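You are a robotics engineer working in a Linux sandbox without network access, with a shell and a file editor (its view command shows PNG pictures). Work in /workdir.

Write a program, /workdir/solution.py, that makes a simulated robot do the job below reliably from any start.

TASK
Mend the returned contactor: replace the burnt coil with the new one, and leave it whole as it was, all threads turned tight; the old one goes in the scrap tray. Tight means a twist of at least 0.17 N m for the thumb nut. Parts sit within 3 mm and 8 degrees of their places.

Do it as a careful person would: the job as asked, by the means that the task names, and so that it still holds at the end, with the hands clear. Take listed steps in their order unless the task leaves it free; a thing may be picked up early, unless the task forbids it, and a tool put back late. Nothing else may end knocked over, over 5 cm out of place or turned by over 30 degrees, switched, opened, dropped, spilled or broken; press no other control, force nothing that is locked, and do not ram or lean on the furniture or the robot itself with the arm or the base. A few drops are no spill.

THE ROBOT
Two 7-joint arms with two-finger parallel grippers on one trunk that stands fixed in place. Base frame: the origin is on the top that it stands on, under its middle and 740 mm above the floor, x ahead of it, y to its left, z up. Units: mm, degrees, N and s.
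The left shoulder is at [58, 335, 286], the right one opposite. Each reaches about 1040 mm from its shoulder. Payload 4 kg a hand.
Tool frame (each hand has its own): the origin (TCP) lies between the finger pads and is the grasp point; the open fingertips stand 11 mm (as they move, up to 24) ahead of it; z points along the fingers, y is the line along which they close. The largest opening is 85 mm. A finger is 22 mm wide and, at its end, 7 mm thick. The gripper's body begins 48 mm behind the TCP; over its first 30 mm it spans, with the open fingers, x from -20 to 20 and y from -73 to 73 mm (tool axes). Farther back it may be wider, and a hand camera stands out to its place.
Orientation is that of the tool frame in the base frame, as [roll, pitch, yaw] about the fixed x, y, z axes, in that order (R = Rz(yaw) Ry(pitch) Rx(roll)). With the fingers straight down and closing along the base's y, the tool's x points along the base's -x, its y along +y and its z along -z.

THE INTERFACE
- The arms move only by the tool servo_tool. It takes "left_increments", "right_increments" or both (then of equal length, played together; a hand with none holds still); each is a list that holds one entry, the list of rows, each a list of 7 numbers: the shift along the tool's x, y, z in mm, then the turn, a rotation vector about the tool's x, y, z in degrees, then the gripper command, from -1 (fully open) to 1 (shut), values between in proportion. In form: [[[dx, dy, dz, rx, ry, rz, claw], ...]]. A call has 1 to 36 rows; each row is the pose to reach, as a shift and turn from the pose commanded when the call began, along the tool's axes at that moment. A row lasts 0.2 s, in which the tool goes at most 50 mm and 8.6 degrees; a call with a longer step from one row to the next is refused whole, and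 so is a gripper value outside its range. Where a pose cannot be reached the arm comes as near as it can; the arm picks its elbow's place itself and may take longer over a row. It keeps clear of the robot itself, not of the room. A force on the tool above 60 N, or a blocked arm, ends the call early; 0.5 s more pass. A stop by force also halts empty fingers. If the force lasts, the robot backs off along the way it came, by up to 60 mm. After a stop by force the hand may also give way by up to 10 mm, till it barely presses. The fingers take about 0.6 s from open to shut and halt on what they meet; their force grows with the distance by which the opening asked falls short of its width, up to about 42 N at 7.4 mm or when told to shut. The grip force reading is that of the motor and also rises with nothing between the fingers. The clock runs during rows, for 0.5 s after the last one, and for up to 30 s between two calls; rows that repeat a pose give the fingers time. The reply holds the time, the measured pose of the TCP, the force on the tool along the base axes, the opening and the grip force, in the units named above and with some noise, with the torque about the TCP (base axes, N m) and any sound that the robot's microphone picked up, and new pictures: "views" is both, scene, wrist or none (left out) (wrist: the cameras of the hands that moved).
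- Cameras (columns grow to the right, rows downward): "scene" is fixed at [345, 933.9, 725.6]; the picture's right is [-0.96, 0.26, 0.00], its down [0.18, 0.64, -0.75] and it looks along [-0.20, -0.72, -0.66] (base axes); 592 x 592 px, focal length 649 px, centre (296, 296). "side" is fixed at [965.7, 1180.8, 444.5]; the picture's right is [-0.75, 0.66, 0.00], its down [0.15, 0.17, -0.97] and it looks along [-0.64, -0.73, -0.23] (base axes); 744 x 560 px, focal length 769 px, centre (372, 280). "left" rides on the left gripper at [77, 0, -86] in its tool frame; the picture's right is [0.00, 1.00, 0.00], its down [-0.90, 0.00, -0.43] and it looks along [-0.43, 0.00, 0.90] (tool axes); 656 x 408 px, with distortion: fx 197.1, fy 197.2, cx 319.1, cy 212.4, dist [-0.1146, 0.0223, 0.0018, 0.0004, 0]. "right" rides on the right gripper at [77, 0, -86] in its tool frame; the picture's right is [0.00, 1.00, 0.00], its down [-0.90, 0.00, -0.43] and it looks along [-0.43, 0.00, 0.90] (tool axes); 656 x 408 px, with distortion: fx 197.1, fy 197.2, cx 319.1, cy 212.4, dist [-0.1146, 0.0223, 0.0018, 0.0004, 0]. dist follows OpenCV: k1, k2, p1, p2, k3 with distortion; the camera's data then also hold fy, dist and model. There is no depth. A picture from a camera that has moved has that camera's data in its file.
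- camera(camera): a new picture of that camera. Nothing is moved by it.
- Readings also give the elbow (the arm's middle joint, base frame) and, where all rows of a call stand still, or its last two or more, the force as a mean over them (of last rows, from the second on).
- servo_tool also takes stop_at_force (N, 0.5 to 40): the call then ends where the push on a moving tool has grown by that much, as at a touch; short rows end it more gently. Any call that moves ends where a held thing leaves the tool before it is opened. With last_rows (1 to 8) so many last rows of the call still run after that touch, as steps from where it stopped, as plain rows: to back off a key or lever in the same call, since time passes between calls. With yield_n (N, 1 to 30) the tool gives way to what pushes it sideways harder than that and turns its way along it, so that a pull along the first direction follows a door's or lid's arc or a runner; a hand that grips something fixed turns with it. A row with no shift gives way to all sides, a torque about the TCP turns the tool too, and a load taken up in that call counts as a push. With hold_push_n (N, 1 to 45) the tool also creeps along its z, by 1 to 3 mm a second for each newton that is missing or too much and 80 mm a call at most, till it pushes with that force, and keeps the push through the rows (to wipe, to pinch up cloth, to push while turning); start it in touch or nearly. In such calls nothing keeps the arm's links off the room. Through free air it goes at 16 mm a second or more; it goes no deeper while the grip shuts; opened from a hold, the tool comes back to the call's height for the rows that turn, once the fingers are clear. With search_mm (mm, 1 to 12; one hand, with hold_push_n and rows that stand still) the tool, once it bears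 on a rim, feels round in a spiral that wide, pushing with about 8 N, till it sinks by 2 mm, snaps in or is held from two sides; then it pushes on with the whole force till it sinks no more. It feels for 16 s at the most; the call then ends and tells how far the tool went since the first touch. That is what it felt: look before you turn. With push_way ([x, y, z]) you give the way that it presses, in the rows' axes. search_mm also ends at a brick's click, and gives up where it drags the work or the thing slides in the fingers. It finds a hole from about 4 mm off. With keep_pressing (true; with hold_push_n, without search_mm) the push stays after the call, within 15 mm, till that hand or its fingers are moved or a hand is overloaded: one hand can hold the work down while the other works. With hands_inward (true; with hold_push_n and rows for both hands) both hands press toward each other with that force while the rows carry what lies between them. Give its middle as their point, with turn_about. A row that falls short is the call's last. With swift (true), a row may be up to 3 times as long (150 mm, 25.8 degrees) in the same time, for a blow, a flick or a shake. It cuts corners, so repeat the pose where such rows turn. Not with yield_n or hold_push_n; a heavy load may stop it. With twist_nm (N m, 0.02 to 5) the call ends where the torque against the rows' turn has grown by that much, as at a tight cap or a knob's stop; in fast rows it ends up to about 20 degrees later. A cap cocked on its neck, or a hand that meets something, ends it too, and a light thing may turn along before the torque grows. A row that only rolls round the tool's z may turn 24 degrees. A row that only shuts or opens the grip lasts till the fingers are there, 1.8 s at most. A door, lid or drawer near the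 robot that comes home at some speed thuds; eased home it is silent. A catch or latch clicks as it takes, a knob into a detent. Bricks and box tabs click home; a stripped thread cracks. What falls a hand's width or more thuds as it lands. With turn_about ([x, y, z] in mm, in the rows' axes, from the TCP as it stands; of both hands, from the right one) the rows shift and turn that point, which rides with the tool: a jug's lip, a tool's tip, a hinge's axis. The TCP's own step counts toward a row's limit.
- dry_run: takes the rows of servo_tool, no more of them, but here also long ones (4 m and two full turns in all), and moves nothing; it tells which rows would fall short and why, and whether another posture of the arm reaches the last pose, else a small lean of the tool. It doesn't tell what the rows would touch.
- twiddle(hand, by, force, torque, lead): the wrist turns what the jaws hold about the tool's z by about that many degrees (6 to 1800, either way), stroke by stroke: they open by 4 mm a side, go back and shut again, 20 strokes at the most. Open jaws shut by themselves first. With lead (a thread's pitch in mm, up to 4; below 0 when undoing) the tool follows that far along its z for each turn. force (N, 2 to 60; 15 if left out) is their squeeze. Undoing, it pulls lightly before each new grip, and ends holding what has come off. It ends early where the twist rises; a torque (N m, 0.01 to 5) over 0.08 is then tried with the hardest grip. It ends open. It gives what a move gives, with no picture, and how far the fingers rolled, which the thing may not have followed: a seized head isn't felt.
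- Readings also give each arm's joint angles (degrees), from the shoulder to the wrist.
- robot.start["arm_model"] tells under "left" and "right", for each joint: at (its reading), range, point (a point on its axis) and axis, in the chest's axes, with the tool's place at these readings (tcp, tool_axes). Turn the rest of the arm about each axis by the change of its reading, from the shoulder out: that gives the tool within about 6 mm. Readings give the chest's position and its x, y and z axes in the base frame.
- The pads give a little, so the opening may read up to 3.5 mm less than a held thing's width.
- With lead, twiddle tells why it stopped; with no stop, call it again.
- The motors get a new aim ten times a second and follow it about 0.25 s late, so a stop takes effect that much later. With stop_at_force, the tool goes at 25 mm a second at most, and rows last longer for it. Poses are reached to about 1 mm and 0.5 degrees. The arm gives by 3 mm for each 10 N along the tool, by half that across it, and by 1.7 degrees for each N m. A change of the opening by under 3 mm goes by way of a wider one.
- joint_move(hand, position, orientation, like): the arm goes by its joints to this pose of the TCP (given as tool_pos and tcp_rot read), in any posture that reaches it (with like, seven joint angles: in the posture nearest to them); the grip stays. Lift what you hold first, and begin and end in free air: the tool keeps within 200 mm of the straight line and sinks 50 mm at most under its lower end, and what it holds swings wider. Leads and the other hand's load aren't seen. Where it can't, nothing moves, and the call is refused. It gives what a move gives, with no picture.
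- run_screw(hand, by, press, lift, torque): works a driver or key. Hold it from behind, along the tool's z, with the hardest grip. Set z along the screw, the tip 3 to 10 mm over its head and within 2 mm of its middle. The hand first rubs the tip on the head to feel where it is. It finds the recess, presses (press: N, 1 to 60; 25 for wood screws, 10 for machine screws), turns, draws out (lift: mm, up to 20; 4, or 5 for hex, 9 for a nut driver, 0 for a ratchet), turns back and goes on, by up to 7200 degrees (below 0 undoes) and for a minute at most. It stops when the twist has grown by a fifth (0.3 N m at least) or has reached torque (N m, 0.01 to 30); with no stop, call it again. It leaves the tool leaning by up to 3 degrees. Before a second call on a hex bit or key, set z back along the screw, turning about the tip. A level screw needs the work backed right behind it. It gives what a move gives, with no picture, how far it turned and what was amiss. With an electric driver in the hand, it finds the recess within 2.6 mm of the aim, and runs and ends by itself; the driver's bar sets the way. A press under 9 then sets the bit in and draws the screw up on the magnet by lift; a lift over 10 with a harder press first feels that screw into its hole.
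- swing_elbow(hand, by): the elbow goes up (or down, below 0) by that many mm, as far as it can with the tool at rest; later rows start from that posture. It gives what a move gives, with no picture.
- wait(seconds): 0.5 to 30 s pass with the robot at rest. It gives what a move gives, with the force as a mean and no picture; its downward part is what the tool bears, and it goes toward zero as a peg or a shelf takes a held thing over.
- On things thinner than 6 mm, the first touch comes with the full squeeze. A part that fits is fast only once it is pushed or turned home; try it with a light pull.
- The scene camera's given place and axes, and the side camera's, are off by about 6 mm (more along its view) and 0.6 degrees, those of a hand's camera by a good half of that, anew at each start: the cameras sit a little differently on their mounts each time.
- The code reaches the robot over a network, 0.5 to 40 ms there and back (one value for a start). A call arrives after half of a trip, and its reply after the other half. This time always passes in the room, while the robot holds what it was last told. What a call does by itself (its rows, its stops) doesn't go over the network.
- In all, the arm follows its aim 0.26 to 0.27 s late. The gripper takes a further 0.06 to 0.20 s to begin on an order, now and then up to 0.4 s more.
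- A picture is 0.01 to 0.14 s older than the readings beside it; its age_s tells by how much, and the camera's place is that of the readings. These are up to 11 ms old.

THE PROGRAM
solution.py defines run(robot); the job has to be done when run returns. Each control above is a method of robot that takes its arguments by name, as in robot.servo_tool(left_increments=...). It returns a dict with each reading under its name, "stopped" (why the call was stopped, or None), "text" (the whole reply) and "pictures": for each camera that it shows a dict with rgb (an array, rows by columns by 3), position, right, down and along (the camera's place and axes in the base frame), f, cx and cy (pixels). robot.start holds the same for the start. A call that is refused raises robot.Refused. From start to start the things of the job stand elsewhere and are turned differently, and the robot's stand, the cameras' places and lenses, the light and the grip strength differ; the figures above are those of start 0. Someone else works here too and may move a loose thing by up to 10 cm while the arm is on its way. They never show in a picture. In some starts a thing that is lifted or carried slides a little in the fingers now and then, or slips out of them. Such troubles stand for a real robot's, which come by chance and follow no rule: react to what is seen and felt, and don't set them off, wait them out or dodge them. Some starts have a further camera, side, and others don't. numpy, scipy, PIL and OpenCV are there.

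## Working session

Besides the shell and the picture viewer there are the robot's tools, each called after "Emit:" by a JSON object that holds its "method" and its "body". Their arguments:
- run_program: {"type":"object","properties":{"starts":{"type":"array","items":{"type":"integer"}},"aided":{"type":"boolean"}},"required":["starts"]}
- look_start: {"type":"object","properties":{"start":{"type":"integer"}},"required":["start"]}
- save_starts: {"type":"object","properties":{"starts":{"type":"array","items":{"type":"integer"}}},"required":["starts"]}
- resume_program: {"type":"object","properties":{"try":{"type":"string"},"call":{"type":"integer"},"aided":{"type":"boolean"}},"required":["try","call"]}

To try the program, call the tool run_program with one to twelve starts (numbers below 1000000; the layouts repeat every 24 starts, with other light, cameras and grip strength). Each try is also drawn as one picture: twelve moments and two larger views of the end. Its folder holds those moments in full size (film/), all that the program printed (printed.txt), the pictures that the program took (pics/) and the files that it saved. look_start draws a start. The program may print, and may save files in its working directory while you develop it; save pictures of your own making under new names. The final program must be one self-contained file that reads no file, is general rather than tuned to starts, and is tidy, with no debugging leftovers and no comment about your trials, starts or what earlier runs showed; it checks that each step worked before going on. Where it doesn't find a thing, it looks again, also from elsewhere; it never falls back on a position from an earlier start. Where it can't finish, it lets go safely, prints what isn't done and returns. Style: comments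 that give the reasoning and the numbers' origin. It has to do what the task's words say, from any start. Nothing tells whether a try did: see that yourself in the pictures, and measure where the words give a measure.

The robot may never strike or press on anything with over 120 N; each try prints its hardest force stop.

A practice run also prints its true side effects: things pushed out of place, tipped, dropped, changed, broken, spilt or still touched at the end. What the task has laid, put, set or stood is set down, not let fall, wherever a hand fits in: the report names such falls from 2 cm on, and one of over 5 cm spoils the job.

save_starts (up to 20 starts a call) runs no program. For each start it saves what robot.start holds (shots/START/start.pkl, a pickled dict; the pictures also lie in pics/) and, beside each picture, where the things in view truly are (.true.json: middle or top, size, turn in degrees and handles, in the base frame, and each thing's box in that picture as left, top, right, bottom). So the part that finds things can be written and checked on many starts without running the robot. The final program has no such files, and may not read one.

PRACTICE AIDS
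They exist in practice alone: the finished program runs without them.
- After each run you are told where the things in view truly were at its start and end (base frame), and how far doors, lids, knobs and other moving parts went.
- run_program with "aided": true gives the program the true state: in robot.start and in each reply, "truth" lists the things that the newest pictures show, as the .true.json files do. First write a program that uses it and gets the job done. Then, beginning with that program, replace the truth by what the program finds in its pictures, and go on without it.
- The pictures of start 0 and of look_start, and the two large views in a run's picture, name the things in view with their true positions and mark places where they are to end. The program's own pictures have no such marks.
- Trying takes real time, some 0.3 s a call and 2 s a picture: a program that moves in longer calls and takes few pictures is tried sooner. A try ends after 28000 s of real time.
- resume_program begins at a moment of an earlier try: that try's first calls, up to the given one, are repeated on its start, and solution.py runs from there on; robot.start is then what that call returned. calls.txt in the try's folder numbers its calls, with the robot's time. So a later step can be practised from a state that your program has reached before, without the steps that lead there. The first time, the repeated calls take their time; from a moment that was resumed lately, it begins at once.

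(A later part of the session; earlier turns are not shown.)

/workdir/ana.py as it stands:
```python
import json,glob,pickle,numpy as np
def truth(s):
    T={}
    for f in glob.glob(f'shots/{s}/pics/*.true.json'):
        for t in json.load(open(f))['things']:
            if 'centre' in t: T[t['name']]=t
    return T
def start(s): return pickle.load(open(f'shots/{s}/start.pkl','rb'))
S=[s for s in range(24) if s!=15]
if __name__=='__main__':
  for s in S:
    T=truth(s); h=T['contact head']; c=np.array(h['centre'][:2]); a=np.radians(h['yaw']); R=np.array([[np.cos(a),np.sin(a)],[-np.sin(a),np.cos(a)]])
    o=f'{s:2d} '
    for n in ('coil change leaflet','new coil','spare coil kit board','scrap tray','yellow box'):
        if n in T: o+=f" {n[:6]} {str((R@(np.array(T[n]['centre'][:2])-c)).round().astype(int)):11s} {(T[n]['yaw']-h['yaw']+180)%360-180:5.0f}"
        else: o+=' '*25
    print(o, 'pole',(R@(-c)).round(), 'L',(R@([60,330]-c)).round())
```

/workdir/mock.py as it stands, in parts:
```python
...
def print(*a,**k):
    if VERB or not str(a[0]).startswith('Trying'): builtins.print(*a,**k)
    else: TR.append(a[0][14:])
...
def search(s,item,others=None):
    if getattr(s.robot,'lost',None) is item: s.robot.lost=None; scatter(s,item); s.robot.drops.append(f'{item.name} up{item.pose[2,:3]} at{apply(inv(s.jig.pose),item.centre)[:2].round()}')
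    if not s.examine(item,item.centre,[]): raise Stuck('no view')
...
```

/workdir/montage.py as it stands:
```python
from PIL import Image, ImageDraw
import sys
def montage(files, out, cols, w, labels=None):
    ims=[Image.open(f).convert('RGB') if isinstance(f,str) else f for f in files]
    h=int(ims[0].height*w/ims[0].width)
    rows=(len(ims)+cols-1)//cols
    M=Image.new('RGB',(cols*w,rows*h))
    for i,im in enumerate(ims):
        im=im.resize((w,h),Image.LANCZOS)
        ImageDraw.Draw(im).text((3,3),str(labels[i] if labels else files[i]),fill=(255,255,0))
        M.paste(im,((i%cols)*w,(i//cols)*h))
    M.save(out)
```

```bash
cd /workdir && sed -n 400,770p src/f_job.py
```

```text
        view = copy.copy(view)
        view.near = [thing for thing in view.near if thing.name != 'held']

        def refined(slide, turn, spread):
            part.pose = shifted(turned(tool @ arm.hold, turn * tool[:3, 1], tool[:3, 3]), -slide * Z)
            fit(part, [view], others, spread)
            return self.cell.quality(part, [view], others) - abs(turn) / 600, part.pose

        results = [refined(slide, 0, PINCHED) for slide in (0, 5)]
        if max(score for score, _ in results) < part.enough + 0.05:
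            results += [refined(slide, turn, SWUNG) for slide in range(0, SLIDE, 7) for turn in (0, -15, 15, -30, 30)]
        score, pose = max(results, key=lambda result: result[0])
        if score > 0.8 * SEEN:
            arm.hold = inv(tool) @ pose
        part.pose = tool @ arm.hold
        return score > 0.8 * SEEN

    def release(self, arm):
        part, arm.held = arm.held, None
        arm.set_fingers(self.grasp.opening)
        return part

    def set_down(self, part, step, in_tray):
        cell, arm = self.cell, step.grasp.arm
        goal, tray = step.goal, cell.tray.pose
        arm.travel(shifted(goal @ inv(arm.hold), LIFT * Z))
        view = arm.look()
        # A touch that comes early tells of something in the way, but only if the hold is known well.
        leeway = 6 if self.check_hold(arm, view) and not self.hold_in_doubt else SLIDE + 10
        if in_tray:
            cell.confirm(cell.tray, [view], SEEN)
            goal = cell.tray.pose @ inv(tray) @ goal
        tool = goal @ inv(arm.hold)
        arm.slide(shifted(tool, (arm.aim[2, 3] - tool[2, 3]) * Z), 5)
        touched = (arm.slide(shifted(tool, (leeway - 1) * Z), 5, force=4)
                   or arm.slide(shifted(tool, -SLIDE * Z), 1, force=3))
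        if not touched or arm.pose[2, 3] - tool[2, 3] > leeway:
            arm.slide(shifted(arm.aim, 35 * Z), 10)
            self.planner.bad_spots.append((goal[:3, 3], 30))
            cell.tray.sure &= not in_tray
            self.hold_in_doubt = True
            raise Mishap(f'the place for the {part.name} is not clear')
        self.release(arm)
        place = apply(part.fallen(part.pose), part.shape.centre) * (1, 1, 0) + 4 * in_tray * Z
        part.pose = resting(part, part.settled(part.pose[:3, :3]), place)
        arm.slide(backed(arm.aim, APPROACH), 15)
        with contextlib.suppress(Mishap):
            cell.confirm(part, [arm.look()], 0.8 * part.enough)

    def insert(self, part, step):
        """Lowers the held part into its place, feeling round if it catches."""
        cell, arm = self.cell, step.grasp.arm
        turn = frame(R=(inv(cell.housing.pose) @ step.goal)[:3, :3])

        def tool_at(rise):
            return shifted(cell.housing.pose @ part.seat @ turn @ inv(arm.hold), rise * Z)

        # A part is tight on the stud only after turning; till then it rests on the thread's start.
        home, clear = THREAD * (part.shape is NUT), 132 - part.seat[2, 3]
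        # From straight above, the held part hides much of the housing.
        views = [arm.look()] if arm.try_travel(tool_at(clear + 5) @ frame(-50 * X)) else []
        arm.travel(tool_at(clear))
        views.append(arm.look())
        if not self.check_hold(arm, views[-1]) or tilt_of(arm.hold @ self.grasp.pose) > 6:
            raise Mishap(f'the {part.name} has shifted in the fingers')
        cell.track_contactor(views)
        arm.slide(tool_at(clear), 5)
        rise = part.entry + 3
        try:
            if arm.slide(tool_at(rise), 5, force=5):
                raise Mishap(f'the {part.name} met something above its place')
            views.append(arm.look())
            self.check_hold(arm, views[-1])
            cell.track_contactor(views)
            arm.slide(tool_at(rise), 1)
            for width in (1.5, 1.5, 2.5, 2.5, 0):
                arm.slide(tool_at(home - 3), 1.2, force=3)
                if part.pose[2, 3] - part.seat[2, 3] < home + 2:
                    break
                if not width:
                    raise Mishap(f'the {part.name} does not go in')
                self.feel_in(arm, width)
        except Mishap:
            if arm.held:
                arm.slide(shifted(arm.aim, (clear + part.seat[2, 3] - part.pose[2, 3]) * Z), 5)
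            raise
        self.release(arm)
        part.fitted = shifted(part.seat @ turn, home * Z)
        cell.place_housing(cell.housing.pose)
        arm.slide(shifted(arm.aim, (165 - arm.aim[2, 3]) * Z), 12)
        self.check_seat(part, arm)

    @staticmethod
    def feel_in(arm, width):
        """Circles out and back under a push too light to drag the jig, which slides at 8 N."""
        radii = width * np.minimum(np.linspace(0.3, 1.1, 30), np.linspace(5, 0, 30))
        arm.send([[*(rot(50 * k * Z) @ X * r)[:2], 0, 0, 0, 0.5 * r * np.sin(0.6 * k), arm.opening]
                  for k, r in enumerate(radii)], hold_push_n=3)

    def check_seat(self, part, arm):
        cell, view = self.cell, arm.look()
        cell.track_contactor([view])
        seat, others, scores = part.pose, cell.things_but(part), []
        # One picture fixes a pose only loosely, so it counts as askew only if that fits clearly better.
        for spread, reaches in (((0.7, 0.7, 0.7, 0.7, 0.7, 2), (3, 2, 2)), ((2, 2, 2, 3, 3, 3), (6, 4, 3, 2, 2))):
            part.pose = seat
            fit(part, [view], others, spread, reaches)
            scores.append(cell.quality(part, [view], others))
        off, part.pose = inv(seat) @ part.pose, seat
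        if max(scores) < SEEN or scores[1] > scores[0] + 0.08 and (norm(off[:3, 3]) > 3 or tilt_of(off) > 6):
            part.sure = False
            cell.locate(part)
            off = inv(seat) @ part.pose
            askew = min(abs(wrap(bearing(off[:3, 0]) - turn)) for turn in range(0, 360, part.symmetry))
            if part.fitted is None or norm(off[:3, 3]) > 2.5 or part.shape is not NUT and askew > 6:
                raise Mishap(f'the {part.name} does not sit right')
            part.pose, part.fitted = seat, inv(cell.housing.pose) @ seat

    def nudge(self, part):
        """Slides a part out of a tight spot, with less force than would drag the jig."""
        nudge = self.planner.nudge(part)
        if not nudge:
            return
        arm, tool, shift, on_top = nudge
        arm.set_fingers(0)
        arm.travel(backed(tool, APPROACH))
        self.measure(part, arm)
        part.sure = False
        if not on_top:
            if not arm.slide(tool, 4, force=4):
                arm.slide(shifted(tool, shift), 3, force=5)
        elif arm.slide(shifted(tool, 4 * Z), 4, force=3) or arm.slide(shifted(tool, -8 * Z), 1, force=3):
            arm.slide(shifted(arm.aim, shift), 3, hold_push_n=4, push_way=(-arm.aim[2, :3]).tolist())
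        arm.slide(shifted(backed(arm.aim, 12), -2 * unit(shift)), 4)

    def make_room(self, part):
        """Carries off one of the loose parts beside a part. Says whether there was one to take."""
        self.planner.bad_spots.append((part.centre, BESIDE))
        for other in self.cell.neighbours(part)[1:]:
            step = other is not self.cell.burnt_coil and self.planner.plan(other, 'aside')
            if step:
                self.pick(other, step.grasp)
                self.set_down(other, step, False)
                return True
        return False

    def next_step(self, part, where, holder=None):
        held = self.grasp._replace(pose=inv(holder.hold)) if holder else None
        step = self.planner.plan(part, where, held)
        if not step:
            if not holder and part.fitted is None:
                self.cornered[part] += 1
                if self.cornered[part] < 3 or not self.make_room(part):
                    self.nudge(part)
            # What was barred may have come free, and the part may not lie as was thought.
            self.planner.bad_spots.clear()
            for arm in self.cell.arms:
                arm.barred.clear()
            part.sure = bool(holder)
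            raise Mishap(f'there is no way to move the {part.name}')
        return step

    def move(self, part, where):
        """Takes a part 'aside', into the 'tray' or to its 'seat', by as many steps as that needs."""
        cell = self.cell
        for _ in range(8):
            arm = next((arm for arm in cell.arms if arm.held), None)
            if where == 'tray' and not cell.tray.sure:
                self.find(cell.tray)
            if not arm and not part.sure:
                cell.locate(part)
            for other in cell.neighbours(part)[1:]:
                if not arm and not other.sure:
                    cell.locate(other)
            if where == 'aside' and not arm and cell.out_of_the_way(part):
                return
            if arm and (where == 'seat' or arm.held is not part):    # what would not go in is gripped anew
                self.set_down(arm.held, self.next_step(arm.held, 'aside', arm), False)
                continue
            step = self.next_step(part, where, arm)
            if not arm:
                self.pick(part, step.grasp)
            if step.last and where == 'seat':
                return self.insert(part, step)
            self.set_down(part, step, step.last and where == 'tray')
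            if step.last and where == 'tray':
                if not part.sure:
                    cell.locate(part)
                if (np.abs(apply(inv(cell.tray.pose), part.centre)) < (68, 53, 32)).all():
                    return
        raise Mishap(f'the {part.name} could not be brought to its place')

    def find(self, item):
        cell = self.cell
        if item.pose is None or not cell.examine(item, item.centre, cell.things_but(item)):
            item.pose = None
            cell.search(item)

    # -- the thumb nuts -------------------------------------------------------------

    def nut_grasp(self, nut):
        """The grasp in the middle of the longest stroke that the arm has room for, and that stroke."""
        arm, width = self.cell.worker, width_across(NUT, Y)
        grasps = np.array([frame(nut.grip, down(heading)) for heading in range(0, 360, 6)])
        tools = nut.pose @ grasps
        _, _, roll, room = arm.posture(tools)
        gap = arm.clearance(tools, width + 10, self.planner.obstacles(nut, True))
        free = (room > 0) & (np.abs(roll) < 155) & (gap > 2)
        run = max((list(run) for ok, run in itertools.groupby(np.argsort(roll), free.__getitem__) if ok),
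                  key=len, default=[])
        if not run:
            raise Mishap('there is no room to turn a thumb nut')
        while len(run) > 37:    # 216 degrees, there and back, fit into one call
            run.pop(0 if abs(roll[run[0]]) > abs(roll[run[-1]]) else -1)
        # Only the robot itself makes a run short, and there the servo knows best how far it can go.
        return Grasp(arm, grasps[run[len(run) // 2]], width, width + 14, 0), max(72.0, 12.0 * ((len(run) - 1) // 2))

    def start_turning(self, nut, way):
        """Puts the open fingers round the nut, rolled back for a stroke. Returns the grasp and the stroke."""
        grasp, angle = self.nut_grasp(nut)
        self.close_in(nut, grasp)
        back, ahead = (grasp.arm.room_to_roll(side * way * angle / 2) for side in (-1, 1))
        if way * (ahead - back) < 20:
            raise Mishap('there is no room to turn a thumb nut')
        grasp.arm.roll(back)
        return grasp._replace(pose=grasp.pose @ frame(R=rot(back * Z))), abs(ahead - back)

    def stroke(self, nut, arm, angle, stride=24, **options):
        """Grips the nut, turns it by the angle (clockwise above zero), lets go and turns back."""
        shut, wide = width_across(NUT, Y) - 6, width_across(NUT, Y) + 10
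        turns = np.linspace(0, angle, int(np.ceil(abs(angle) / stride)) + 1)
        raised = nut.fitted[2, 3] - nut.seat[2, 3]
        sink = raised - np.clip(raised - turns / 360, 0, THREAD)
        rows = [[0, 0, z, 0, 0, turn, shut] for z, turn in zip(sink, turns)]
        rows.append(rows[-1])
        back = np.linspace(angle, 0, int(np.ceil(abs(angle) / 24)) + 1)
        rows += [[0, 0, sink[-1], 0, 0, turn, wide] for turn in back]
        stopped = arm.send(rows, **options)
        if not stopped:
            nut.fitted = shifted(nut.fitted, -sink[-1] * Z)
            nut.pose = self.cell.housing.pose @ nut.fitted
        return stopped

    def unscrew(self, nut):
        cell = self.cell
        if not nut.sure:
            cell.locate(nut)
        if nut.fitted is None:
            return
        grasp, angle = self.start_turning(nut, -1)
        arm = grasp.arm
        left = 360 * (THREAD - (nut.fitted[2, 3] - nut.seat[2, 3]) + 0.5)
        for _ in range(8):
            while left > 1:
                if self.stroke(nut, arm, -min(angle, left)):
                    raise Mishap('the hand was stopped while undoing a thumb nut')
                left -= min(angle, left)
            # A light pull tells whether it is off its thread; a harder one would lift the housing.
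            tool = arm.aim
            self.take(nut, grasp)
            if not arm.slide(shifted(tool, 5 * Z), 0.5, force=3):
                return self.lift(arm)
            arm.slide(tool, 1)
            self.release(arm)
            left = 360
        raise Stuck('a thumb nut does not come off')

    def tighten(self, nut):
        cell = self.cell
        if not nut.sure:
            cell.locate(nut)
        if nut.fitted is None:
            self.move(nut, 'seat')
        grasp, angle = self.start_turning(nut, 1)
        arm = grasp.arm
        rest = np.mean([cell.call('wait', seconds=0.5)[f'{arm.name}_ft_torque'][2] for _ in range(4)])
        turned_by = firm = 0
        while turned_by < 360 * (THREAD + 4):
            # The stop acts 0.25 s late, so the last turn is taken slowly.
            fast = nut.fitted[2, 3] - nut.seat[2, 3] > 0.6 + angle / 360
            stroke = angle if fast else min(168, max(angle - 30, angle / 2))    # leaves room to draw it up
            start = arm.aim
            turned_by += stroke
            if not self.stroke(nut, arm, stroke, 24 if fast else 7, twist_nm=0.2 if fast else 0.12):
                continue
            firm += self.draw_up(arm, start, angle, rest, FIRM - firm)
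            if firm == FIRM:
                break
            arm.set_fingers(grasp.opening)
            self.roll_to(arm, start)
        if firm < 2:
            raise Mishap('a thumb nut does not get tight')
        arm.set_fingers(grasp.opening)
        arm.slide(shifted(arm.aim, 40 * Z), 12)
        nut.fitted = frame(nut.seat[:3, 3], nut.fitted[:3, :3])
        try:
            self.check_seat(nut, arm)
        except Mishap:
            # Tight short of its seat, it has started askew, and must come off to go on anew.
            if nut.fitted is not None and nut.fitted[2, 3] - nut.seat[2, 3] > 2.5:
                self.unscrew(nut)
            raise

    def draw_up(self, arm, start, angle, rest, wanted):
        """Turns on in small steps with the hardest grip. Returns how many of them took a twist of TIGHT.

        The pads slip round the nut at about twice that, so it cannot be overdone."""
        arm.set_fingers(0)
        left, firm = angle - (rotvec(start[:3, :3].T @ arm.aim[:3, :3])[2] + 30) % 360 + 30, 0
        for _ in range(int(min(left, 60) / 3)):
            if firm < wanted:
                arm.send([[0, 0, 0, 0, 0, 3, 0]])
                firm += int(arm.reading('ft_torque')[2] - rest > TIGHT)
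        return firm

    @staticmethod
    def roll_to(arm, tool):
        """Turns back to the start of a stroke, the way it came."""
        turn = (rotvec(tool[:3, :3].T @ arm.aim[:3, :3])[2] + 30) % 360 - 30
        arm.send([[0, 0, 0, 0, 0, -t, arm.opening] for t in np.linspace(0, turn, 12)])
        arm.slide(tool, 1)

    # -- all of it --------------------------------------------------------------------

    def tasks(self):
        cell = self.cell
        tasks = [('find the contactor', cell.survey), ('find the new coil', self.find, cell.new_coil)]
        for nut in cell.nuts:
            tasks += [('undo a thumb nut', self.unscrew, nut), ('lay the nut aside', self.move, nut, 'aside')]
        tasks += [('lift off the head', self.move, cell.head, 'aside'),
                  ('lift out the armature', self.move, cell.armature, 'aside'),
                  ('put the burnt coil in the scrap tray', self.move, cell.burnt_coil, 'tray')]
        for part in (cell.new_coil, cell.armature, cell.head):
            tasks.append((f'fit the {part.name}', self.move, part, 'seat'))
        return tasks + [('put on and tighten a thumb nut', self.tighten, nut) for nut in cell.nuts]

    def let_go(self):
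        """Sets down whatever is still held, and raises the hands."""
        cell = self.cell
        for arm in cell.arms:
            with contextlib.suppress(Mishap, Stuck):
                if arm.held:
                    self.set_down(arm.held, self.next_step(arm.held, 'aside', arm), False)
            with contextlib.suppress(Mishap):
                if arm.held:
                    arm.slide(shifted(arm.aim, -arm.aim[2, 3] * Z), 3, force=3)
                    self.release(arm)
        self.withdraw()
        for arm in cell.arms:
            with contextlib.suppress(Mishap):
                if arm.aim[2, 3] < 220:
                    arm.travel(shifted(arm.aim, (240 - arm.aim[2, 3]) * Z))


def run(robot):
    job = Job(robot)
    tasks = job.tasks()
    try:
        while tasks:
            job.persist(*tasks[0][1:])
            tasks.pop(0)
        print('The contactor is mended.')
    except (Stuck, robot.Refused) as reason:
        print(f'Stopped: {reason}. Not done: ' + '; '.join(task[0] for task in tasks) + '.')
    job.let_go()
```

```bash
cd /workdir && cat t39.py && cat off.py | head -80 && cat t37.py | head -60
```

```text
from off import *
run='043_start842'
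cell,V=kviews(run,[61,62,63,64])
c=cell.new_coil; O=cell.things_but(c); seat=c.pose
ims=[overlay(v,[c],O,size=400,half=45/v.pixel(c.centre)) for v in V]
fit(c,[V[0]],O,(2,2,2,3,3,3),(6,4,3,2,2)); print(diff(c.pose,seat))
ims+=[overlay(v,[c],O,size=400,half=45/v.pixel(c.centre)) for v in V]
montage(ims,'/workdir/pics/m.png',4,400,[str(i) for i in range(8)])
import sys,glob,pickle,time
for f in ('a_head','b_models','c_vision','d_arm','e_cell','f_job'): exec(compile(open(f'/workdir/src/{f}.py').read(),f'/workdir/src/{f}.py','exec'))
from montage import *
import ana
np.set_printoptions(precision=1,suppress=True,linewidth=170)
class Fake:
    class Refused(Exception): pass
    def __init__(s,start): s.start=start
if __name__=='__main__':
    st=ana.start(6); print(st.keys()); print(st['arm_model']['left'])
    c=Cell(Fake(st))
    for p in c.parts: print(p.name,len(p.attitudes),[np.round(R[2],2).tolist() for R in p.attitudes], len(resting_attitudes(p.shape)))
    for a in c.arms:
        print(a.shoulder,a.polar(a.aim),a.posture(a.aim[None]),a.reading('joint angles'),a.reading('elbow'),a.joint_points()[3])
def kload(run,i):
    s=pickle.load(open(glob.glob(f'/workdir/runs/{run}/keep')[0]+f'/{i:03d}.pkl','rb')); s['pic']['rgb']=cv2.imdecode(s['pic']['rgb'],1); return s
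def kcount(run): return len(glob.glob(f'/workdir/runs/{run}/keep/*.pkl'))
def kcell(run,i,cell=None):
    """A cell in the state in which picture i was taken, and that view."""
    s=kload(run,i)
    if cell is None:
        ks=[kload(run,k) for k in range(4)]; cell=Cell(Fake({**ks[0]['reply'],'pictures':{k['cam']:k['pic'] for k in ks[::-1] if 'poses' not in k}}))
    cell.reply.update(s['reply'])
    if 'poses' in s:
        for t,(n,p) in zip((cell.jig,cell.housing,cell.tray,cell.board,cell.leaflet,*cell.parts),s['poses']): t.pose=p
        cell.bench=cell.jig.pose
        for p,f in zip(cell.parts,s['fitted']): p.fitted=f
        if cell.leaflet.pose is not None: cell.easel.pose=cell.leaflet.pose@frame(R=LEAFLET_LEAN.T)
        for a in cell.arms:
            a.camera.mount,a.camera.stiffness=s['mounts'][a.name]; a.held=None; a.aim=a.pose; a.opening=float(a.reading('grip_width'))
            if a.name in s['held']: a.held,a.hold=cell.parts[s['held'][a.name][0]],s['held'][a.name][1]
    if s['cam'] in('left','right'):
        a=cell.arms[s['cam']=='right']
        cell.robot.camera=lambda camera: {'pictures':{camera:s['pic']}}
        v=a.look(); v.tool=a.pose
    else: v=cell.room_view(s['pic'])
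    v.rgb=s['pic']['rgb']; v.truth=s['truth']; v.tag=s['tag']; v.idx=i
    return cell,v
def kviews(run,I):
    cell=None; V=[]
    for i in I:
        cell,v=kcell(run,i,cell); V.append(v)
    return cell,V
def overlay(v,things,others=(),size=500,centre=None,half=None):
    c=things[0].centre if centre is None else centre
    uv=v.project(c)[0]; h=half or things[0].shape.radius/v.pixel(c)*1.15; k=size/(2*h)
    M=np.array([[k,0,size/2-k*uv[0]],[0,k,size/2-k*uv[1]]])
    im=cv2.warpAffine(v.rgb,M,(size,size),flags=cv2.INTER_CUBIC); im=(255*(im/255.)**.75).astype('u1')
    for th in things:
        p,a,f,px,cl=match_edges(v,th,[t for t in (*things,*others) if t is not th],2)
        for q,r,c_ in zip(v.project(p)[0],f/px,cl):
            q=M[:,:2]@q+M[:,2]; cv2.circle(im,(int(q[0]*16),int(q[1]*16)),24,(0,255,0) if abs(r)<.8 and c_>.4 else (255,0,255),-1,cv2.LINE_AA,4)
    return Image.fromarray(im)
def show(run,I,cols=3,w=520,crop=None):
    ims=[]
    for i in I:
        im=Image.fromarray(kload(run,i)['pic']['rgb'])
        if crop: im=im.crop(crop)
        elif im.size!=(656,408):
            c=Image.new('RGB',(656,408)); im.thumbnail((656,408)); c.paste(im); im=c
        ims.append(im)
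    montage(ims,'/workdir/pics/m.png',cols,w,[f"{i} {kload(run,i)['tag']}" for i in I])
def diff(a,b):
    D=inv(b)@a; return np.r_[D[:3,3],rotvec(D[:3,:3])]
import re,glob,collections,numpy as np
res=collections.defaultdict(list)
for f in sorted(glob.glob('runs/0[34]*_start*/log.txt')):
    if int(f[5:8])<33: continue
    L=[re.sub(r' +',' ',l).replace('[ ','[') for l in open(f)]
    qs=[]; ctx=''; mode=None
    for i,l in enumerate(L):
        m=re.search(r'> (insert|set_down|lift)\(',l)
        if m: ctx=m[1]
        m=re.search(r'> (check_hold|check_seat|track_contactor)\(',l)
        if m and not (mode=='check_seat' and m[1]=='track_contactor'): qs=[]; mode=m[1]
        m=re.search(r'agree (.*) e=(\S+) c=(\S+) q=(\S+) at',l)
        if m:
            if m[1]=='contactor': res['contactor',''].append((float(m[4]),f[5:-8],L[i].split()[0]))
            else: qs.append((float(m[4]),m[1]))
        m=re.search(r'< check_hold -> (True|False)',l)
        if m and qs: res[max(qs)[1],'hold '+ctx].append((max(qs)[0],f[5:-8],l.split()[0])); mode=None
        if re.search(r'[<!] check_seat',l) and qs: res[qs[0][1],'seat'].append((max(qs[:2])[0],f[5:-8],l.split()[0])); mode=None
for k,v in sorted(res.items()):
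    v.sort(); print(k,len(v),'median',v[len(v)//2][0],v[:5])
```

```bash
cd /workdir && cat src/d_arm.py
```

```text
# ---------------------------------------------------------------------------
# The arms: reach, clearance and motion.
# ---------------------------------------------------------------------------

UPPER_ARM, FOREARM, HAND = 421.0, 314.0, 309.5    # link lengths, from the arm model
MAX_TILT = 55                                     # beyond this the hand's body meets the bench
APPROACH = 60                                     # the straight run into and out of a grasp
HIGH = 380                                        # well above everything on the bench
SQUEEZE = 12                                      # asked below a part's width: the full grip force


class Mishap(Exception):
    """A step went wrong in a way that a fresh look and another try may put right."""


class NoWay(Mishap):
    """The arm cannot get to a pose."""


class Stuck(Exception):
    """The job cannot be finished."""


def down(heading):
    """Fingers straight down, with the camera (the tool's x) toward that bearing."""
    return rot(heading * Z) @ np.diag([1.0, -1.0, -1.0])


def backed(tool, distance):
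    return tool @ frame(-distance * Z)


def carried(tools, points):
    """Where points of the tool frame are at each of the tool poses."""
    return np.asarray(points) @ tools[:, :3, :3].transpose(0, 2, 1) + tools[:, None, :3, 3]


def apart(tools, tool, upward=1.0):
    """How far poses are from one another: a degree of turn moves the hand camera by about a millimetre."""
    shift = (tools[..., :3, 3] - tool[..., :3, 3]) * (1, 1, upward)
    return norm(shift) + angle_between(tools[..., :3, 0], tool[..., :3, 0])


def rod(start, end, radius):
    """A link of the robot as a thing."""
    start, length = np.asarray(start, float), norm(np.subtract(end, start))
    shape = Shape(disc('grey', 0, 0, 2 * radius, (0, length)))
    return Thing('robot', shape, frame(start, swing(Z, unit(end - start))))


# The stand between the arms: foot, clamp and leaning pole, measured in the room's pictures.
STAND = [rod((0, 0, 0), (0, 0, 70), 50), rod((-95, 0, 100), (80, 0, 100), 36), rod((0, 0, 70), (-175, 0, 900), 28)]


@functools.lru_cache
def hand_spheres(opening):
    """Rows of x, y, z and radius that enclose the hand, in the tool frame."""
    inner, tip = opening / 2, fingertip(opening)
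    half = [(x, inner + 3.5, tip - z, 3.7) for x in (-7.3, 0, 7.3) for z in (3.7, 11, 20, 30)]
    half += [(x, inner + 10, tip - z, 5.5) for x in (-5, 5) for z in (11, 22, 34)]
    half += [(0, inner + 12, tip - 50, 17), (0, 30 + 0.6 * inner, -55, 19), (0, 45, -78, 21), (0, 16, -68, 21),
             (22, 22, -100, 22), (-22, 22, -100, 22), (65, 25, -152, 25)]
    body = [(83, 0, -100, 25), (60, 0, -115, 18), (-45, 0, -96, 25)] + [(0, 0, -z, 47) for z in range(124, 320, 31)]
    return np.vstack([half, np.array(half) * (1, -1, 1, 1), body])


@functools.lru_cache(16)
def load_spheres(shape):
    """Spheres that fill a held part's bounding box, in its own frame."""
    radius = 6.0
    ticks = [np.linspace(-h, h, int(h / 5) + 2) for h in shape.size / 2 - radius]
    points = shape.centre + np.array(list(itertools.product(*ticks)))
    points = points[shape.distance(points) < 2]
    return np.c_[points, np.full(len(points), radius)]


def gaps(points, radii, things):
    """For each row of spheres, the least distance to any of the things."""
    least = np.full(len(points), 200.0)
    for thing in things:
        local, shape = apply(inv(thing.pose), points), thing.shape
        gap = norm(np.maximum(np.abs(local - shape.centre) - shape.size / 2, 0)) - radii
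        close = gap < 25
        gap[close] = shape.distance(local[close]) - np.broadcast_to(radii, gap.shape)[close]
        least = np.minimum(least, gap.min(-1, initial=np.inf))
    return least


def detour(a, b, free, tries, ceiling):
    """Waypoints between two polar poses, found by growing a random tree from each till they meet."""
    chance, trees = np.random.default_rng(1), ([[a]], [[b]])
    scale = np.array([8, 1, 1, 3, 3, 1])    # about how many mm each coordinate moves the hand
    for k in range(tries):
        tree, other, margin = trees[k % 2], trees[1 - k % 2], max(7, 14 - 18 * k / tries)
        # The tight places are at the ends, so later tries keep nearer to the root.
        root, share = tree[0][0], chance.random(6) ** max(1, 6 * k / tries - 1)
        target = root + share * (other[0][0] - root) + chance.normal(size=6) * (15, 130, 0, 10, 10, 60)
        target[2] = chance.uniform(min(ceiling, max(80, min(a[2], b[2]))), ceiling)
        branch = min(tree, key=lambda path: norm((path[-1] - target) * scale))
        node = branch[-1] + (target - branch[-1]) * chance.random(6) * (chance.random(6) < 0.6)
        if not free(branch[-1], node, margin):
            continue
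        tree.append([*branch, node])
        rest = min(other, key=lambda path: norm((path[-1] - node) * scale))
        if free(node, rest[-1], margin):
            way = [*branch, node, *rest[::-1]][::1 - 2 * (k % 2)]
            for i in range(len(way) - 2, 0, -1):
                if free(way[i - 1], way[i + 1], margin):
                    del way[i]
            return way
    return []


class Arm:
    def __init__(self, cell, name):
        self.cell, self.name, self.camera = cell, name, Camera()
        base, shoulder = self.joint_points()[:2]
        self.shoulder = np.r_[base[:2], shoulder[2]]
        self.column = rod(self.shoulder * (1, 1, 0), self.shoulder + 50 * Z, 48)
        self.tower = rod(self.shoulder * (1, 1, 0), self.shoulder + 430 * Z, 48)    # with the upper arm over it
        self.aim, self.opening = self.pose, 85.0
        # Tool poses that the arm could not get to: as things stand now, and at any time in the present task.
        self.barred, self.missed = [], []
        # Places to wait at, above everything on the bench, and the arm's links there.
        rests = [self.from_polar([turn, distance, HIGH, 0, 0, 0])
                 for turn in range(-165, 166, 15) for distance in (270, 380, 490)]
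        self.rests = [(rest, self.links(rest)) for rest in rests]
        self.lens = apply(inv(self.pose), cell.robot.start['pictures'][name]['position'])
        self.held = self.hold = None    # the part in the fingers, and its pose in the tool frame

    def reading(self, key):
        return np.array(self.cell.reply[f'{self.name}_{key}'], float)[()]

    @property
    def pose(self):
        return frame(self.reading('tool_pos'),
                     Rotation.from_euler('xyz', self.reading('tcp_rot'), degrees=True).as_matrix())

    def joint_points(self):
        start = self.cell.robot.start
        model, T = start['arm_model'][self.name], frame(start['chest position'], np.transpose(start['chest axes']))
        points = []
        for point, axis, at, now in zip(model['point'], model['axis'], model['at'], self.reading('joint angles')):
            points.append(apply(T, point))
            T = T @ turned(np.eye(4), unit(axis) * (now - at), np.array(point))
        return points

    def links(self, tool=None):
        """Shoulder, upper arm, forearm, wrist and camera: as they stand now, or would at a tool pose.

        The sizes of the first two are those that the servo keeps the other hand away from."""
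        if tool is None:
            (base, shoulder, _, elbow, _, wrist, _), tool = self.joint_points(), self.pose
            axis = unit((shoulder - base) * (1, 1, 0))
        else:
            (elbow,), (wrist,), _, _ = self.posture(tool[None])
            axis = np.sign(self.shoulder[1]) * unit(np.cross(Z, wrist - self.shoulder))
        over = 45 * unit(wrist - elbow)
        palm, camera, behind = apply(tool, [(0, 0, -80), (108, 0, -115), (-70, 0, -115)])
        return [rod(self.shoulder - 54 * axis, self.shoulder + 54 * axis, 47),
                rod(self.shoulder + 40 * axis, elbow + 35 * axis, 47),
                rod(elbow - over, wrist + over, 55), rod(wrist, palm, 50), rod(camera, behind, 45)]

    def fingers(self):
        return Thing('robot', finger_shape(self.reading('grip_width')), self.pose)

    # -- what the arm can do ------------------------------------------------

    def posture(self, tools):
        """Elbow, wrist, last joint's angle and room to the joint limits, with the elbow kept up."""
        x, z = tools[:, :3, 0], tools[:, :3, 2]
        wrist = tools[:, :3, 3] - HAND * z
        line = wrist - self.shoulder
        span, side = norm(line), unit(np.cross(Z, line))
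        lift = np.arccos(np.clip((UPPER_ARM ** 2 + span ** 2 - FOREARM ** 2) / (2 * UPPER_ARM * span), -1, 1))[:, None]
        elbow = self.shoulder + UPPER_ARM * (np.cos(lift) * unit(line) + np.sin(lift) * np.cross(unit(line), side))
        forearm = unit(wrist - elbow)
        hinge, bend = unit(np.cross(forearm, z)), angle_between(forearm, z)
        roll = np.degrees(np.arctan2(np.sum(x * hinge, -1), np.sum(x * np.cross(z, hinge), -1)))
        tilt = angle_between(z, -Z)
        # If it reached across behind the stand's pole, the arm would be shut in there.
        own, pole = np.sign(self.shoulder[1]), STAND[-1].centre - self.shoulder
        unhooked = np.maximum(own * (bearing(line) - bearing(pole)), (own * wrist[:, 1] + 40) / 3)
        # The elbow's range allows a span of 243 to 735 mm, the wrist bends by 117 degrees at most,
        # and a nearly straight wrist would have to spin to follow a tilt.
        room = np.min([(span - 246) / 3, (728 - span) / 3, 112 - bend, bend - np.minimum(tilt + 2, 15),
                       125 - angle_between(hinge, side), 168 - np.abs(roll), 170 - np.abs(bearing(line)),
                       (MAX_TILT - tilt) * 5, (norm(line[:, :2]) - 170) / 3, unhooked], axis=0)
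        return elbow, wrist, roll, room

    def spheres(self, tools, opening, load=None):
        local = hand_spheres(opening) if load is None else np.vstack([hand_spheres(opening), load])
        return carried(tools, local[:, :3]), local[:, 3]

    def link_spheres(self, tools):
        elbow, wrist, _, _ = self.posture(tools)
        t = np.linspace(0.15, 1, 7)[:, None]
        links = (elbow, wrist), (self.shoulder[None], elbow)
        return np.hstack([a[:, None] + t * (b - a)[:, None] for a, b in links]), 50.0

    def lowest(self, tools, opening):
        """How high the hand is over the bench."""
        local = hand_spheres(opening)
        return (tools[:, 2, :3] @ local[:, :3].T - local[:, 3]).min(1) + tools[:, 2, 3]

    def run_out(self, tools, opening, things):
        """The clearance at the start, part way along and at the end of the straight run out of each grasp."""
        way = np.vstack([backed(tools, distance) for distance in (0, APPROACH / 3, APPROACH)])
        return self.clearance(way, opening, things, bench=False).reshape(3, -1)

    def clearance(self, tools, opening, things, load=None, bench=True):
        """The least gap between the arm at each tool pose and the bench, the stand or the things."""
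        fixed = [*STAND, *things, self.other.tower, *self.cell.bounds()]
        points, radii = self.spheres(tools, opening, load)
        gap = np.minimum(gaps(points, radii, [*fixed, self.column]), gaps(*self.link_spheres(tools), fixed))
        # The servo keeps the gripper's body a centimetre farther from the other arm than it must.
        palm = carried(tools, [(0, side * (42 + opening / 10), -70) for side in (1, -1)])
        gap = np.min([gap, gaps(palm, 31, [self.other.tower]), self.from_barred(tools)], axis=0)
        return np.minimum(gap, (points[..., 2] - radii).min(1)) if bench else gap

    def crowding(self, tools):
        """How far camera or wrist reach into the space that the other arm may need for its shoulder."""
        points = carried(tools, [(83, 0, -100), (0, 0, -40), (0, 0, -250)])
        distance = norm((points - self.other.shoulder)[..., :2])
        return np.maximum(0, np.array([135, 150, 145]) - distance) @ (0.6, 0.5, 0.5)

    def from_barred(self, tools):
        """Below zero near a pose that the arm could not get to. The hand comes from above, so height counts little."""
        gap = np.full(len(tools), 200.0)
        for barred in self.barred:
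            gap = np.minimum(gap, apart(tools, barred, upward=0.1) - 12)
        return gap

    def doubts(self, tools):
        """How many missed poses had the wrist, and so the whole arm, about where these have it."""
        wrists, missed = (carried(np.reshape(poses, (-1, 4, 4)), [-HAND * Z]) for poses in (tools, self.missed))
        return (norm(wrists - missed[:, 0]) < 120).sum(1)

    @property
    def other(self):
        return next(arm for arm in self.cell.arms if arm is not self)

    def polar(self, tool):
        """Bearing and distance from the shoulder, height, tilt and roll. Moving evenly in these
        keeps the hand off its own column and the last joint inside its range."""
        line = tool[:3, 3] - self.shoulder * (1, 1, 0)
        R = rot(-bearing(line) * Z) @ tool[:3, :3]
        lean = swing(-Z, R[:, 2])
        roll = bearing(lean.T @ R[:, 0])
        roll += 360 * np.round((self.posture(tool[None])[2][0] - roll) / 360)
        return np.array([bearing(line), norm(line[:2]), line[2], *rotvec(lean)[:2], roll])

    def from_polar(self, polar):
        turn, distance, height, lean_x, lean_y, roll = polar
        return frame(self.shoulder * (1, 1, 0), rot(turn * Z)) @ frame((distance, 0, height),
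                                                                     rot((lean_x, lean_y, 0)) @ down(roll))

    def leg(self, a, b, stride, turn, eased=False):
        """Tool poses from polar a to b, at most stride mm and turn degrees apart."""
        d = b - a
        length = norm([np.radians(d[0]) * max(a[1], b[1]), d[1], d[2]])
        angle = abs(d[0] + d[5]) + norm(d[3:5]) + abs(d[0]) * np.radians(max(norm(a[3:5]), norm(b[3:5])))
        speeds = np.ones(int(max(length / stride, angle / turn)) + 1)
        if eased:
            speeds = np.r_[0.3, 0.7, speeds[1:], 0.7, 0.3]
        return [self.from_polar(a + d * s) for s in np.cumsum(speeds) / speeds.sum()]

    def en_route(self):
        """The arguments for clearance() while the arm travels."""
        things = [*self.cell.things_but(self.held), *self.other.links(), self.other.fingers()]
        load = None
        if self.held:
            load = load_spheres(self.held.shape).copy()
            load[:, :3] = apply(self.hold, load[:, :3])
        return max(self.opening, self.reading('grip_width')), things, load

    def route(self, goal, patience):
        """Polar legs to the goal: straight, else as low over things as will do, else round them."""
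        opening, things, load = self.en_route()
        ends = np.array([self.aim, goal])
        slack, end_gaps = min(0, self.posture(ends)[3].min()) - 3, self.clearance(ends, opening, things, load)
        barred = min(0, self.from_barred(ends)[0] - 1)
        if self.from_barred(ends)[1] < barred or end_gaps[1] < min(-3, end_gaps[0]):
            return None

        def free(a, b, margin=14, brink=-np.inf):
            tools = np.array([self.from_polar(a), *self.leg(a, b, 12, 6)])
            _, _, roll, room = self.posture(tools)
            if room.min() < slack or np.abs(np.diff(roll)).max() > 45 or self.from_barred(tools).min() < barred:
                return False
            if self.held and self.cell.from_edge(tools[:, :3, 3]).min() < brink:
                return False
            # Near either end the way may be as tight as that end is.
            needed = np.minimum(margin, (end_gaps - 2 + apart(tools[:, None], ends) / 30).min(1))
            return (self.clearance(tools, opening, things, load) >= needed).all()

        def raised(polar, height):
            return np.r_[polar[:2], max(polar[2], height), polar[3:]]

        def legs(way):
            return [(p, q) for p, q in zip(way, way[1:]) if np.abs(p - q).max() > 1e-3]

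        a, b = self.polar(self.aim), self.polar(goal)
        heights = [h for h in (0, 110, 150, 190, 240, 310, HIGH) if h == 0 or h > min(a[2], b[2])]
        ways = [[a, b]] * bool(abs(a[2] - b[2]) < 30 or norm(ends[0, :2, 3] - ends[1, :2, 3]) < 30)
        ways += [[a, raised(a, h or b[2]), raised(b, h or a[2]), b] for h in heights]
        # In case it slips, a part is carried well inside the bench's edge and low, if it can be.
        attempts = [(free, HIGH)]
        if self.held:
            inland = functools.partial(free, brink=min(90, *self.cell.from_edge(ends[:, :3, 3]) - 15))
            attempts[:0] = [(inland, max(a[2], b[2]) + 40), (inland, HIGH)]
        for test, ceiling in attempts:
            low = (way for way in ways if way[1][2] <= max(ceiling, a[2], b[2]))
            plain = (way for way in low if all(test(*leg) for leg in legs(way)))
            way = next(plain, None) or detour(a, b, test, patience, ceiling)
            if way:
                return legs(way)
        return None

    def lowered(self, legs):
        """Tool poses along the legs, but no higher than the things below ask for. A high fall scatters far."""
        tools = np.array([self.aim] + [tool for a, b in legs for tool in self.leg(a, b, 10, 4)])
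        floor = min(tools[0, 2, 3], tools[-1, 2, 3])
        heights, sinking = tools[:, 2, 3].copy(), np.r_[False, np.ones(len(tools) - 2, bool), False]
        while sinking.any():
            trial = tools[sinking]
            trial[:, 2, 3] = heights[sinking] - 10
            sinking[sinking] = ((trial[:, 2, 3] >= floor) & (self.posture(trial)[3] > 3)
                                & (self.clearance(trial, *self.en_route()) > 22))
            heights[sinking] -= 10
        # Ramps instead of steps, as the servo cuts corners.
        along = np.r_[0, np.cumsum(apart(tools[1:], tools[:-1], upward=0))]
        ramps = (heights - 1.5 * np.maximum(0, np.abs(along[:, None] - along) - 10)).max(1)
        tools[:, 2, 3] = np.minimum(tools[:, 2, 3], ramps)
        path = [tools[0]]
        for tool, following in zip(tools[1:], tools[2:]):
            step = inv(path[-1]) @ following
            if norm(step[:3, 3]) > 24 or norm(rotvec(step[:3, :3])) > 8.2:
                path.append(tool)
        return [*path[1:], tools[-1]]

    # -- moving -------------------------------------------------------------

    def send(self, rows, **options):
        """One servo call, its rows ending in the opening in mm. Returns why it stopped early, or None."""
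        rows = np.array(rows, float)
        tools = [self.aim @ frame(row[:3], rot(row[3:6])) for row in rows]
        increments = np.c_[rows[:, :6], np.clip(1 - 2 * rows[:, 6] / 85, -1, 1)]
        reply = self.cell.call('servo_tool', **{f'{self.name}_increments': [increments.tolist()]}, **options)
        self.aim, self.opening = tools[-1], rows[-1, 6]
        short = re.search(r'\d+', ' '.join(str(value) for key, value in reply.items() if 'out of reach' in key))
        if reply['stopped'] or short or 'hold_push_n' in options:
            self.aim = self.pose
        if self.held:
            part, pose = self.held, self.pose @ self.hold
            # Empty fingers close to the opening asked, which is well under the part's width.
            if self.reading('grip_width') < self.opening + SQUEEZE / 3:
                # The call ends where the part left the hand, so that is where to look for it.
                part.pose, part.sure, self.held = shifted(part.pose, (pose - part.pose)[:3, 3] * (1, 1, 0)), False, None
                raise Mishap(f'the {part.name} slipped out of the fingers')
            part.pose = pose
        if short:
            self.barred.append(tools[min(int(short[0]), len(tools)) - 1])
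            self.raise_elbow()
            raise NoWay(f'the {self.name} arm fell short of a pose')
        return reply['stopped']

    def follow(self, tools, **options):
        while tools:
            steps = [inv(self.aim) @ tool for tool in tools[:36]]
            rows = [[*step[:3, 3], *rotvec(step[:3, :3]), self.opening] for step in steps]
            # Rotation vectors wrap at half a turn, so a call ends before that.
            rows = list(itertools.takewhile(lambda row: norm(row[3:6]) < 150, rows))
            stopped = self.send(rows, **options)
            if stopped:
                return stopped
            tools = tools[len(rows):]
        return None

    def room_to_roll(self, angle):
        """How much of this turn about the tool's z the servo would carry out, less a margin."""
        turns = np.linspace(0, angle + np.copysign(8, angle), 37)
        rows = [[0, 0, 0, 0, 0, turn, 1 - 2 * self.opening / 85] for turn in turns[1:]]
        reply = self.cell.robot.dry_run(**{f'{self.name}_increments': [rows]})
        short = re.search(r'fall short: row (\d+)', reply['text'])
        return turns[int(short[1]) - 1 if short else -1] - np.copysign(8, angle)

    def elbow_drift(self):
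        return norm(self.reading('elbow') - self.posture(self.pose[None])[0][0])

    def raise_elbow(self, allowed=20):
        """The servo lets the elbow wander and the upper arm twist as the hand turns; planning counts on neither."""
        if not self.held:
            self.untwist(max(20, allowed / 2))
        if self.elbow_drift() > allowed:
            self.cell.call('swing_elbow', hand=self.name, by=300)
            self.aim = self.pose

    def untwist(self, allowed=20):
        """High up, where the hand may swing about, the arm can go by its joints to the posture of posture()."""
        if self.aim[2, 3] < HIGH - 40 or abs(self.reading('joint angles')[2]) < allowed:
            return
        (elbow,), (wrist,), (roll,), _ = self.posture(self.aim[None])
        upper, fore, side = elbow - self.shoulder, wrist - elbow, -np.sign(self.shoulder[1])
        outward = unit((wrist - self.shoulder) * (1, 1, 0))
        like = [side * bearing(outward), 90 - angle_between(upper, outward), 0, angle_between(upper, fore), 0,
                angle_between(fore, -Z), side * roll]
        with contextlib.suppress(self.cell.robot.Refused):
            self.cell.call('joint_move', hand=self.name, position=self.reading('tool_pos').tolist(),
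                           orientation=self.reading('tcp_rot').tolist(), like=np.round(like, 1).tolist())
        self.aim = self.pose

    def unwind(self):
        """Takes the hand up, if it can get there, and sets the arm's posture right."""
        turn, distance, *_, roll = self.polar(self.aim)
        for goal in (self.from_polar([turn, np.clip(distance, 300, 490), HIGH, 0, 0, np.clip(roll, -90, 90)]),
                     shifted(self.aim, (HIGH - self.aim[2, 3]) * Z)):
            with contextlib.suppress(NoWay):
                if self.aim[2, 3] < HIGH - 40:
                    self.go(goal, patience=250)
        self.untwist()
        self.raise_elbow()

    def go(self, goal, patience):
        legs = self.route(goal, patience)
        if legs is None:
            self.barred.append(goal)
            self.missed.append(goal)
            raise NoWay(f'the {self.name} arm has no free way')
        if self.held:
            tools = self.lowered(legs)
        else:
            tools = [tool for a, b in legs for tool in self.leg(a, b, 42, 7.8, eased=True)]
        self.other.barred.clear()
        try:
            if self.follow(tools + [goal]):
                raise Mishap(f'the {self.name} arm was stopped on its way')
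        except NoWay:
            if apart(self.barred[-1], goal, upward=0.1) < 50:
                self.barred.append(goal)
                self.missed.append(goal)
            raise

    def travel(self, goal, right_of_way=True):
        if apart(self.aim, goal) < 3:
            return
        self.raise_elbow(allowed=90)
        if self.elbow_drift() > 130 and not self.held:
            self.unwind()
        if right_of_way:
            self.cell.make_way(self, goal)
        self.go(goal, patience=900 if right_of_way else 250)
        if right_of_way:
            self.cell.make_way(self, goal)

    def try_travel(self, goal, right_of_way=True):
        """For poses that can be done without. Says whether the arm got there."""
        try:
            self.travel(goal, right_of_way)
        except NoWay:
            return False
        return True

    def slide(self, goal, stride, force=None, **options):
        """Moves straight, stride mm a row. With a force (N), stops at a touch and says so."""
        start, step = self.aim, inv(self.aim) @ goal
        count = int(max(norm(step[:3, 3]) / stride, norm(rotvec(step[:3, :3])) / 5)) + 1
        tools = [start @ part_of(step, s) for s in np.arange(1, count + 1) / count]
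        if self.follow(tools, **options, **({'stop_at_force': force} if force else {})):
            return True
        # Each pose is missed by up to 1 mm at random, but a miss that persists is an error of the aim.
        self.aim = self.aim @ part_of(inv(self.aim) @ self.pose, 0.3)
        return False

    def roll(self, angle):
        self.send([[0, 0, 0, 0, 0, turn, self.opening] for turn in np.linspace(0, angle, int(abs(angle) / 20) + 2)[1:]])

    def set_fingers(self, opening):
        self.send([[0, 0, 0, 0, 0, 0, min(opening, 85)]] * 2)
        return float(self.reading('grip_width'))

    def look(self):
        picture = self.cell.robot.camera(camera=self.name)['pictures'][self.name]
        near = [self.fingers(), self.other.fingers(), *self.other.links(), *self.cell.fixtures()]
        if self.held:
            near.append(Thing('held', self.held.shape, self.pose @ self.hold))
        # The camera's given place and the tool's reading differ by a millimetre. The tool's counts,
        # since what is seen is to be reached with it.
        return View({**picture, 'position': apply(self.pose, self.lens)}, self.camera, near)
```

```bash
cd /workdir && cat > t40.py <<'E'
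import re,glob,collections,numpy as np
res=collections.defaultdict(list)
for f in sorted(glob.glob('runs/0[34]*_start*/log.txt')):
    if int(f[5:8])<33: continue
    L=[re.sub(r' +',' ',l).replace('[ ','[') for l in open(f)]
    qs=[]; mode=None; loc=False
    for i,l in enumerate(L):
        if re.search(r'> check_seat\(',l): qs=[]; mode=1; loc=False
        if mode and re.search(r'> locate\(',l): loc=True
        m=re.search(r'agree (.*) e=(\S+) c=(\S+) q=(\S+) at',l)
        if m and mode and m[1]!='contactor': qs.append((float(m[4]),m[1]))
        if re.search(r'[<!] check_seat',l) and len(qs)>1:
            res[qs[0][1]].append((round(qs[1][0]-qs[0][0],2),qs[0][0],loc,'!' in l.split('check_seat')[0][-3:],f[5:-8],l.split()[0])); mode=None
for k,v in sorted(res.items()):
    v.sort(reverse=True); print(k,len(v),'median',v[len(v)//2][0]); 
    for x in v[:6]: print('    ',x)
    print('   located:',[x for x in v if x[2]])
E
python3 t40.py
```

```text
armature 64 median 0.02
     (0.08, 0.88, False, False, '043_start842', '863.3')
     (0.07, 0.94, False, False, '043_start854', '613.5')
     (0.07, 0.9, False, False, '042_start725', '717.0')
     (0.06, 0.91, False, False, '041_start614', '578.6')
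     (0.06, 0.88, False, False, '040_start481', '542.1')
     (0.06, 0.86, False, False, '042_start738', '710.9')
   located: []
head 63 median 0.0
     (0.01, 0.98, False, False, '043_start844', '599.3')
     (0.01, 0.98, False, False, '036_start45', '626.9')
     (0.01, 0.98, False, False, '036_start32', '873.7')
     (0.01, 0.94, False, False, '036_start37', '673.0')
     (0.01, 0.91, False, False, '041_start614', '614.2')
     (0.01, 0.91, False, False, '041_start606', '609.8')
   located: []
new coil 66 median 0.01
     (0.11, 0.88, True, False, '039_start103', '493.8')
     (0.1, 0.73, True, True, '043_start842', '623.9')
     (0.09, 0.73, True, False, '043_start842', '827.3')
     (0.08, 0.78, False, False, '039_start99', '493.8')
     (0.07, 0.86, False, False, '039_start98', '697.2')
     (0.07, 0.84, False, False, '040_start494', '573.7')
   located: [(0.11, 0.88, True, False, '039_start103', '493.8'), (0.1, 0.73, True, True, '043_start842', '623.9'), (0.09, 0.73, True, False, '043_start842', '827.3')]
thumb nut 253 median 0.02
     (0.06, 1.0, False, False, '038_start49', '741.3')
     (0.06, 0.87, False, False, '039_start100', '760.7')
     (0.05, 1.08, False, False, '034_start41', '144.4')
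     (0.05, 1.06, False, False, '038_start56', '995.7')
     (0.05, 1.05, False, False, '040_start494', '667.8')
     (0.05, 1.03, False, False, '038_start56', '736.6')
   located: [(0.03, 0.44, True, False, '042_start742', '1016.5')]
```

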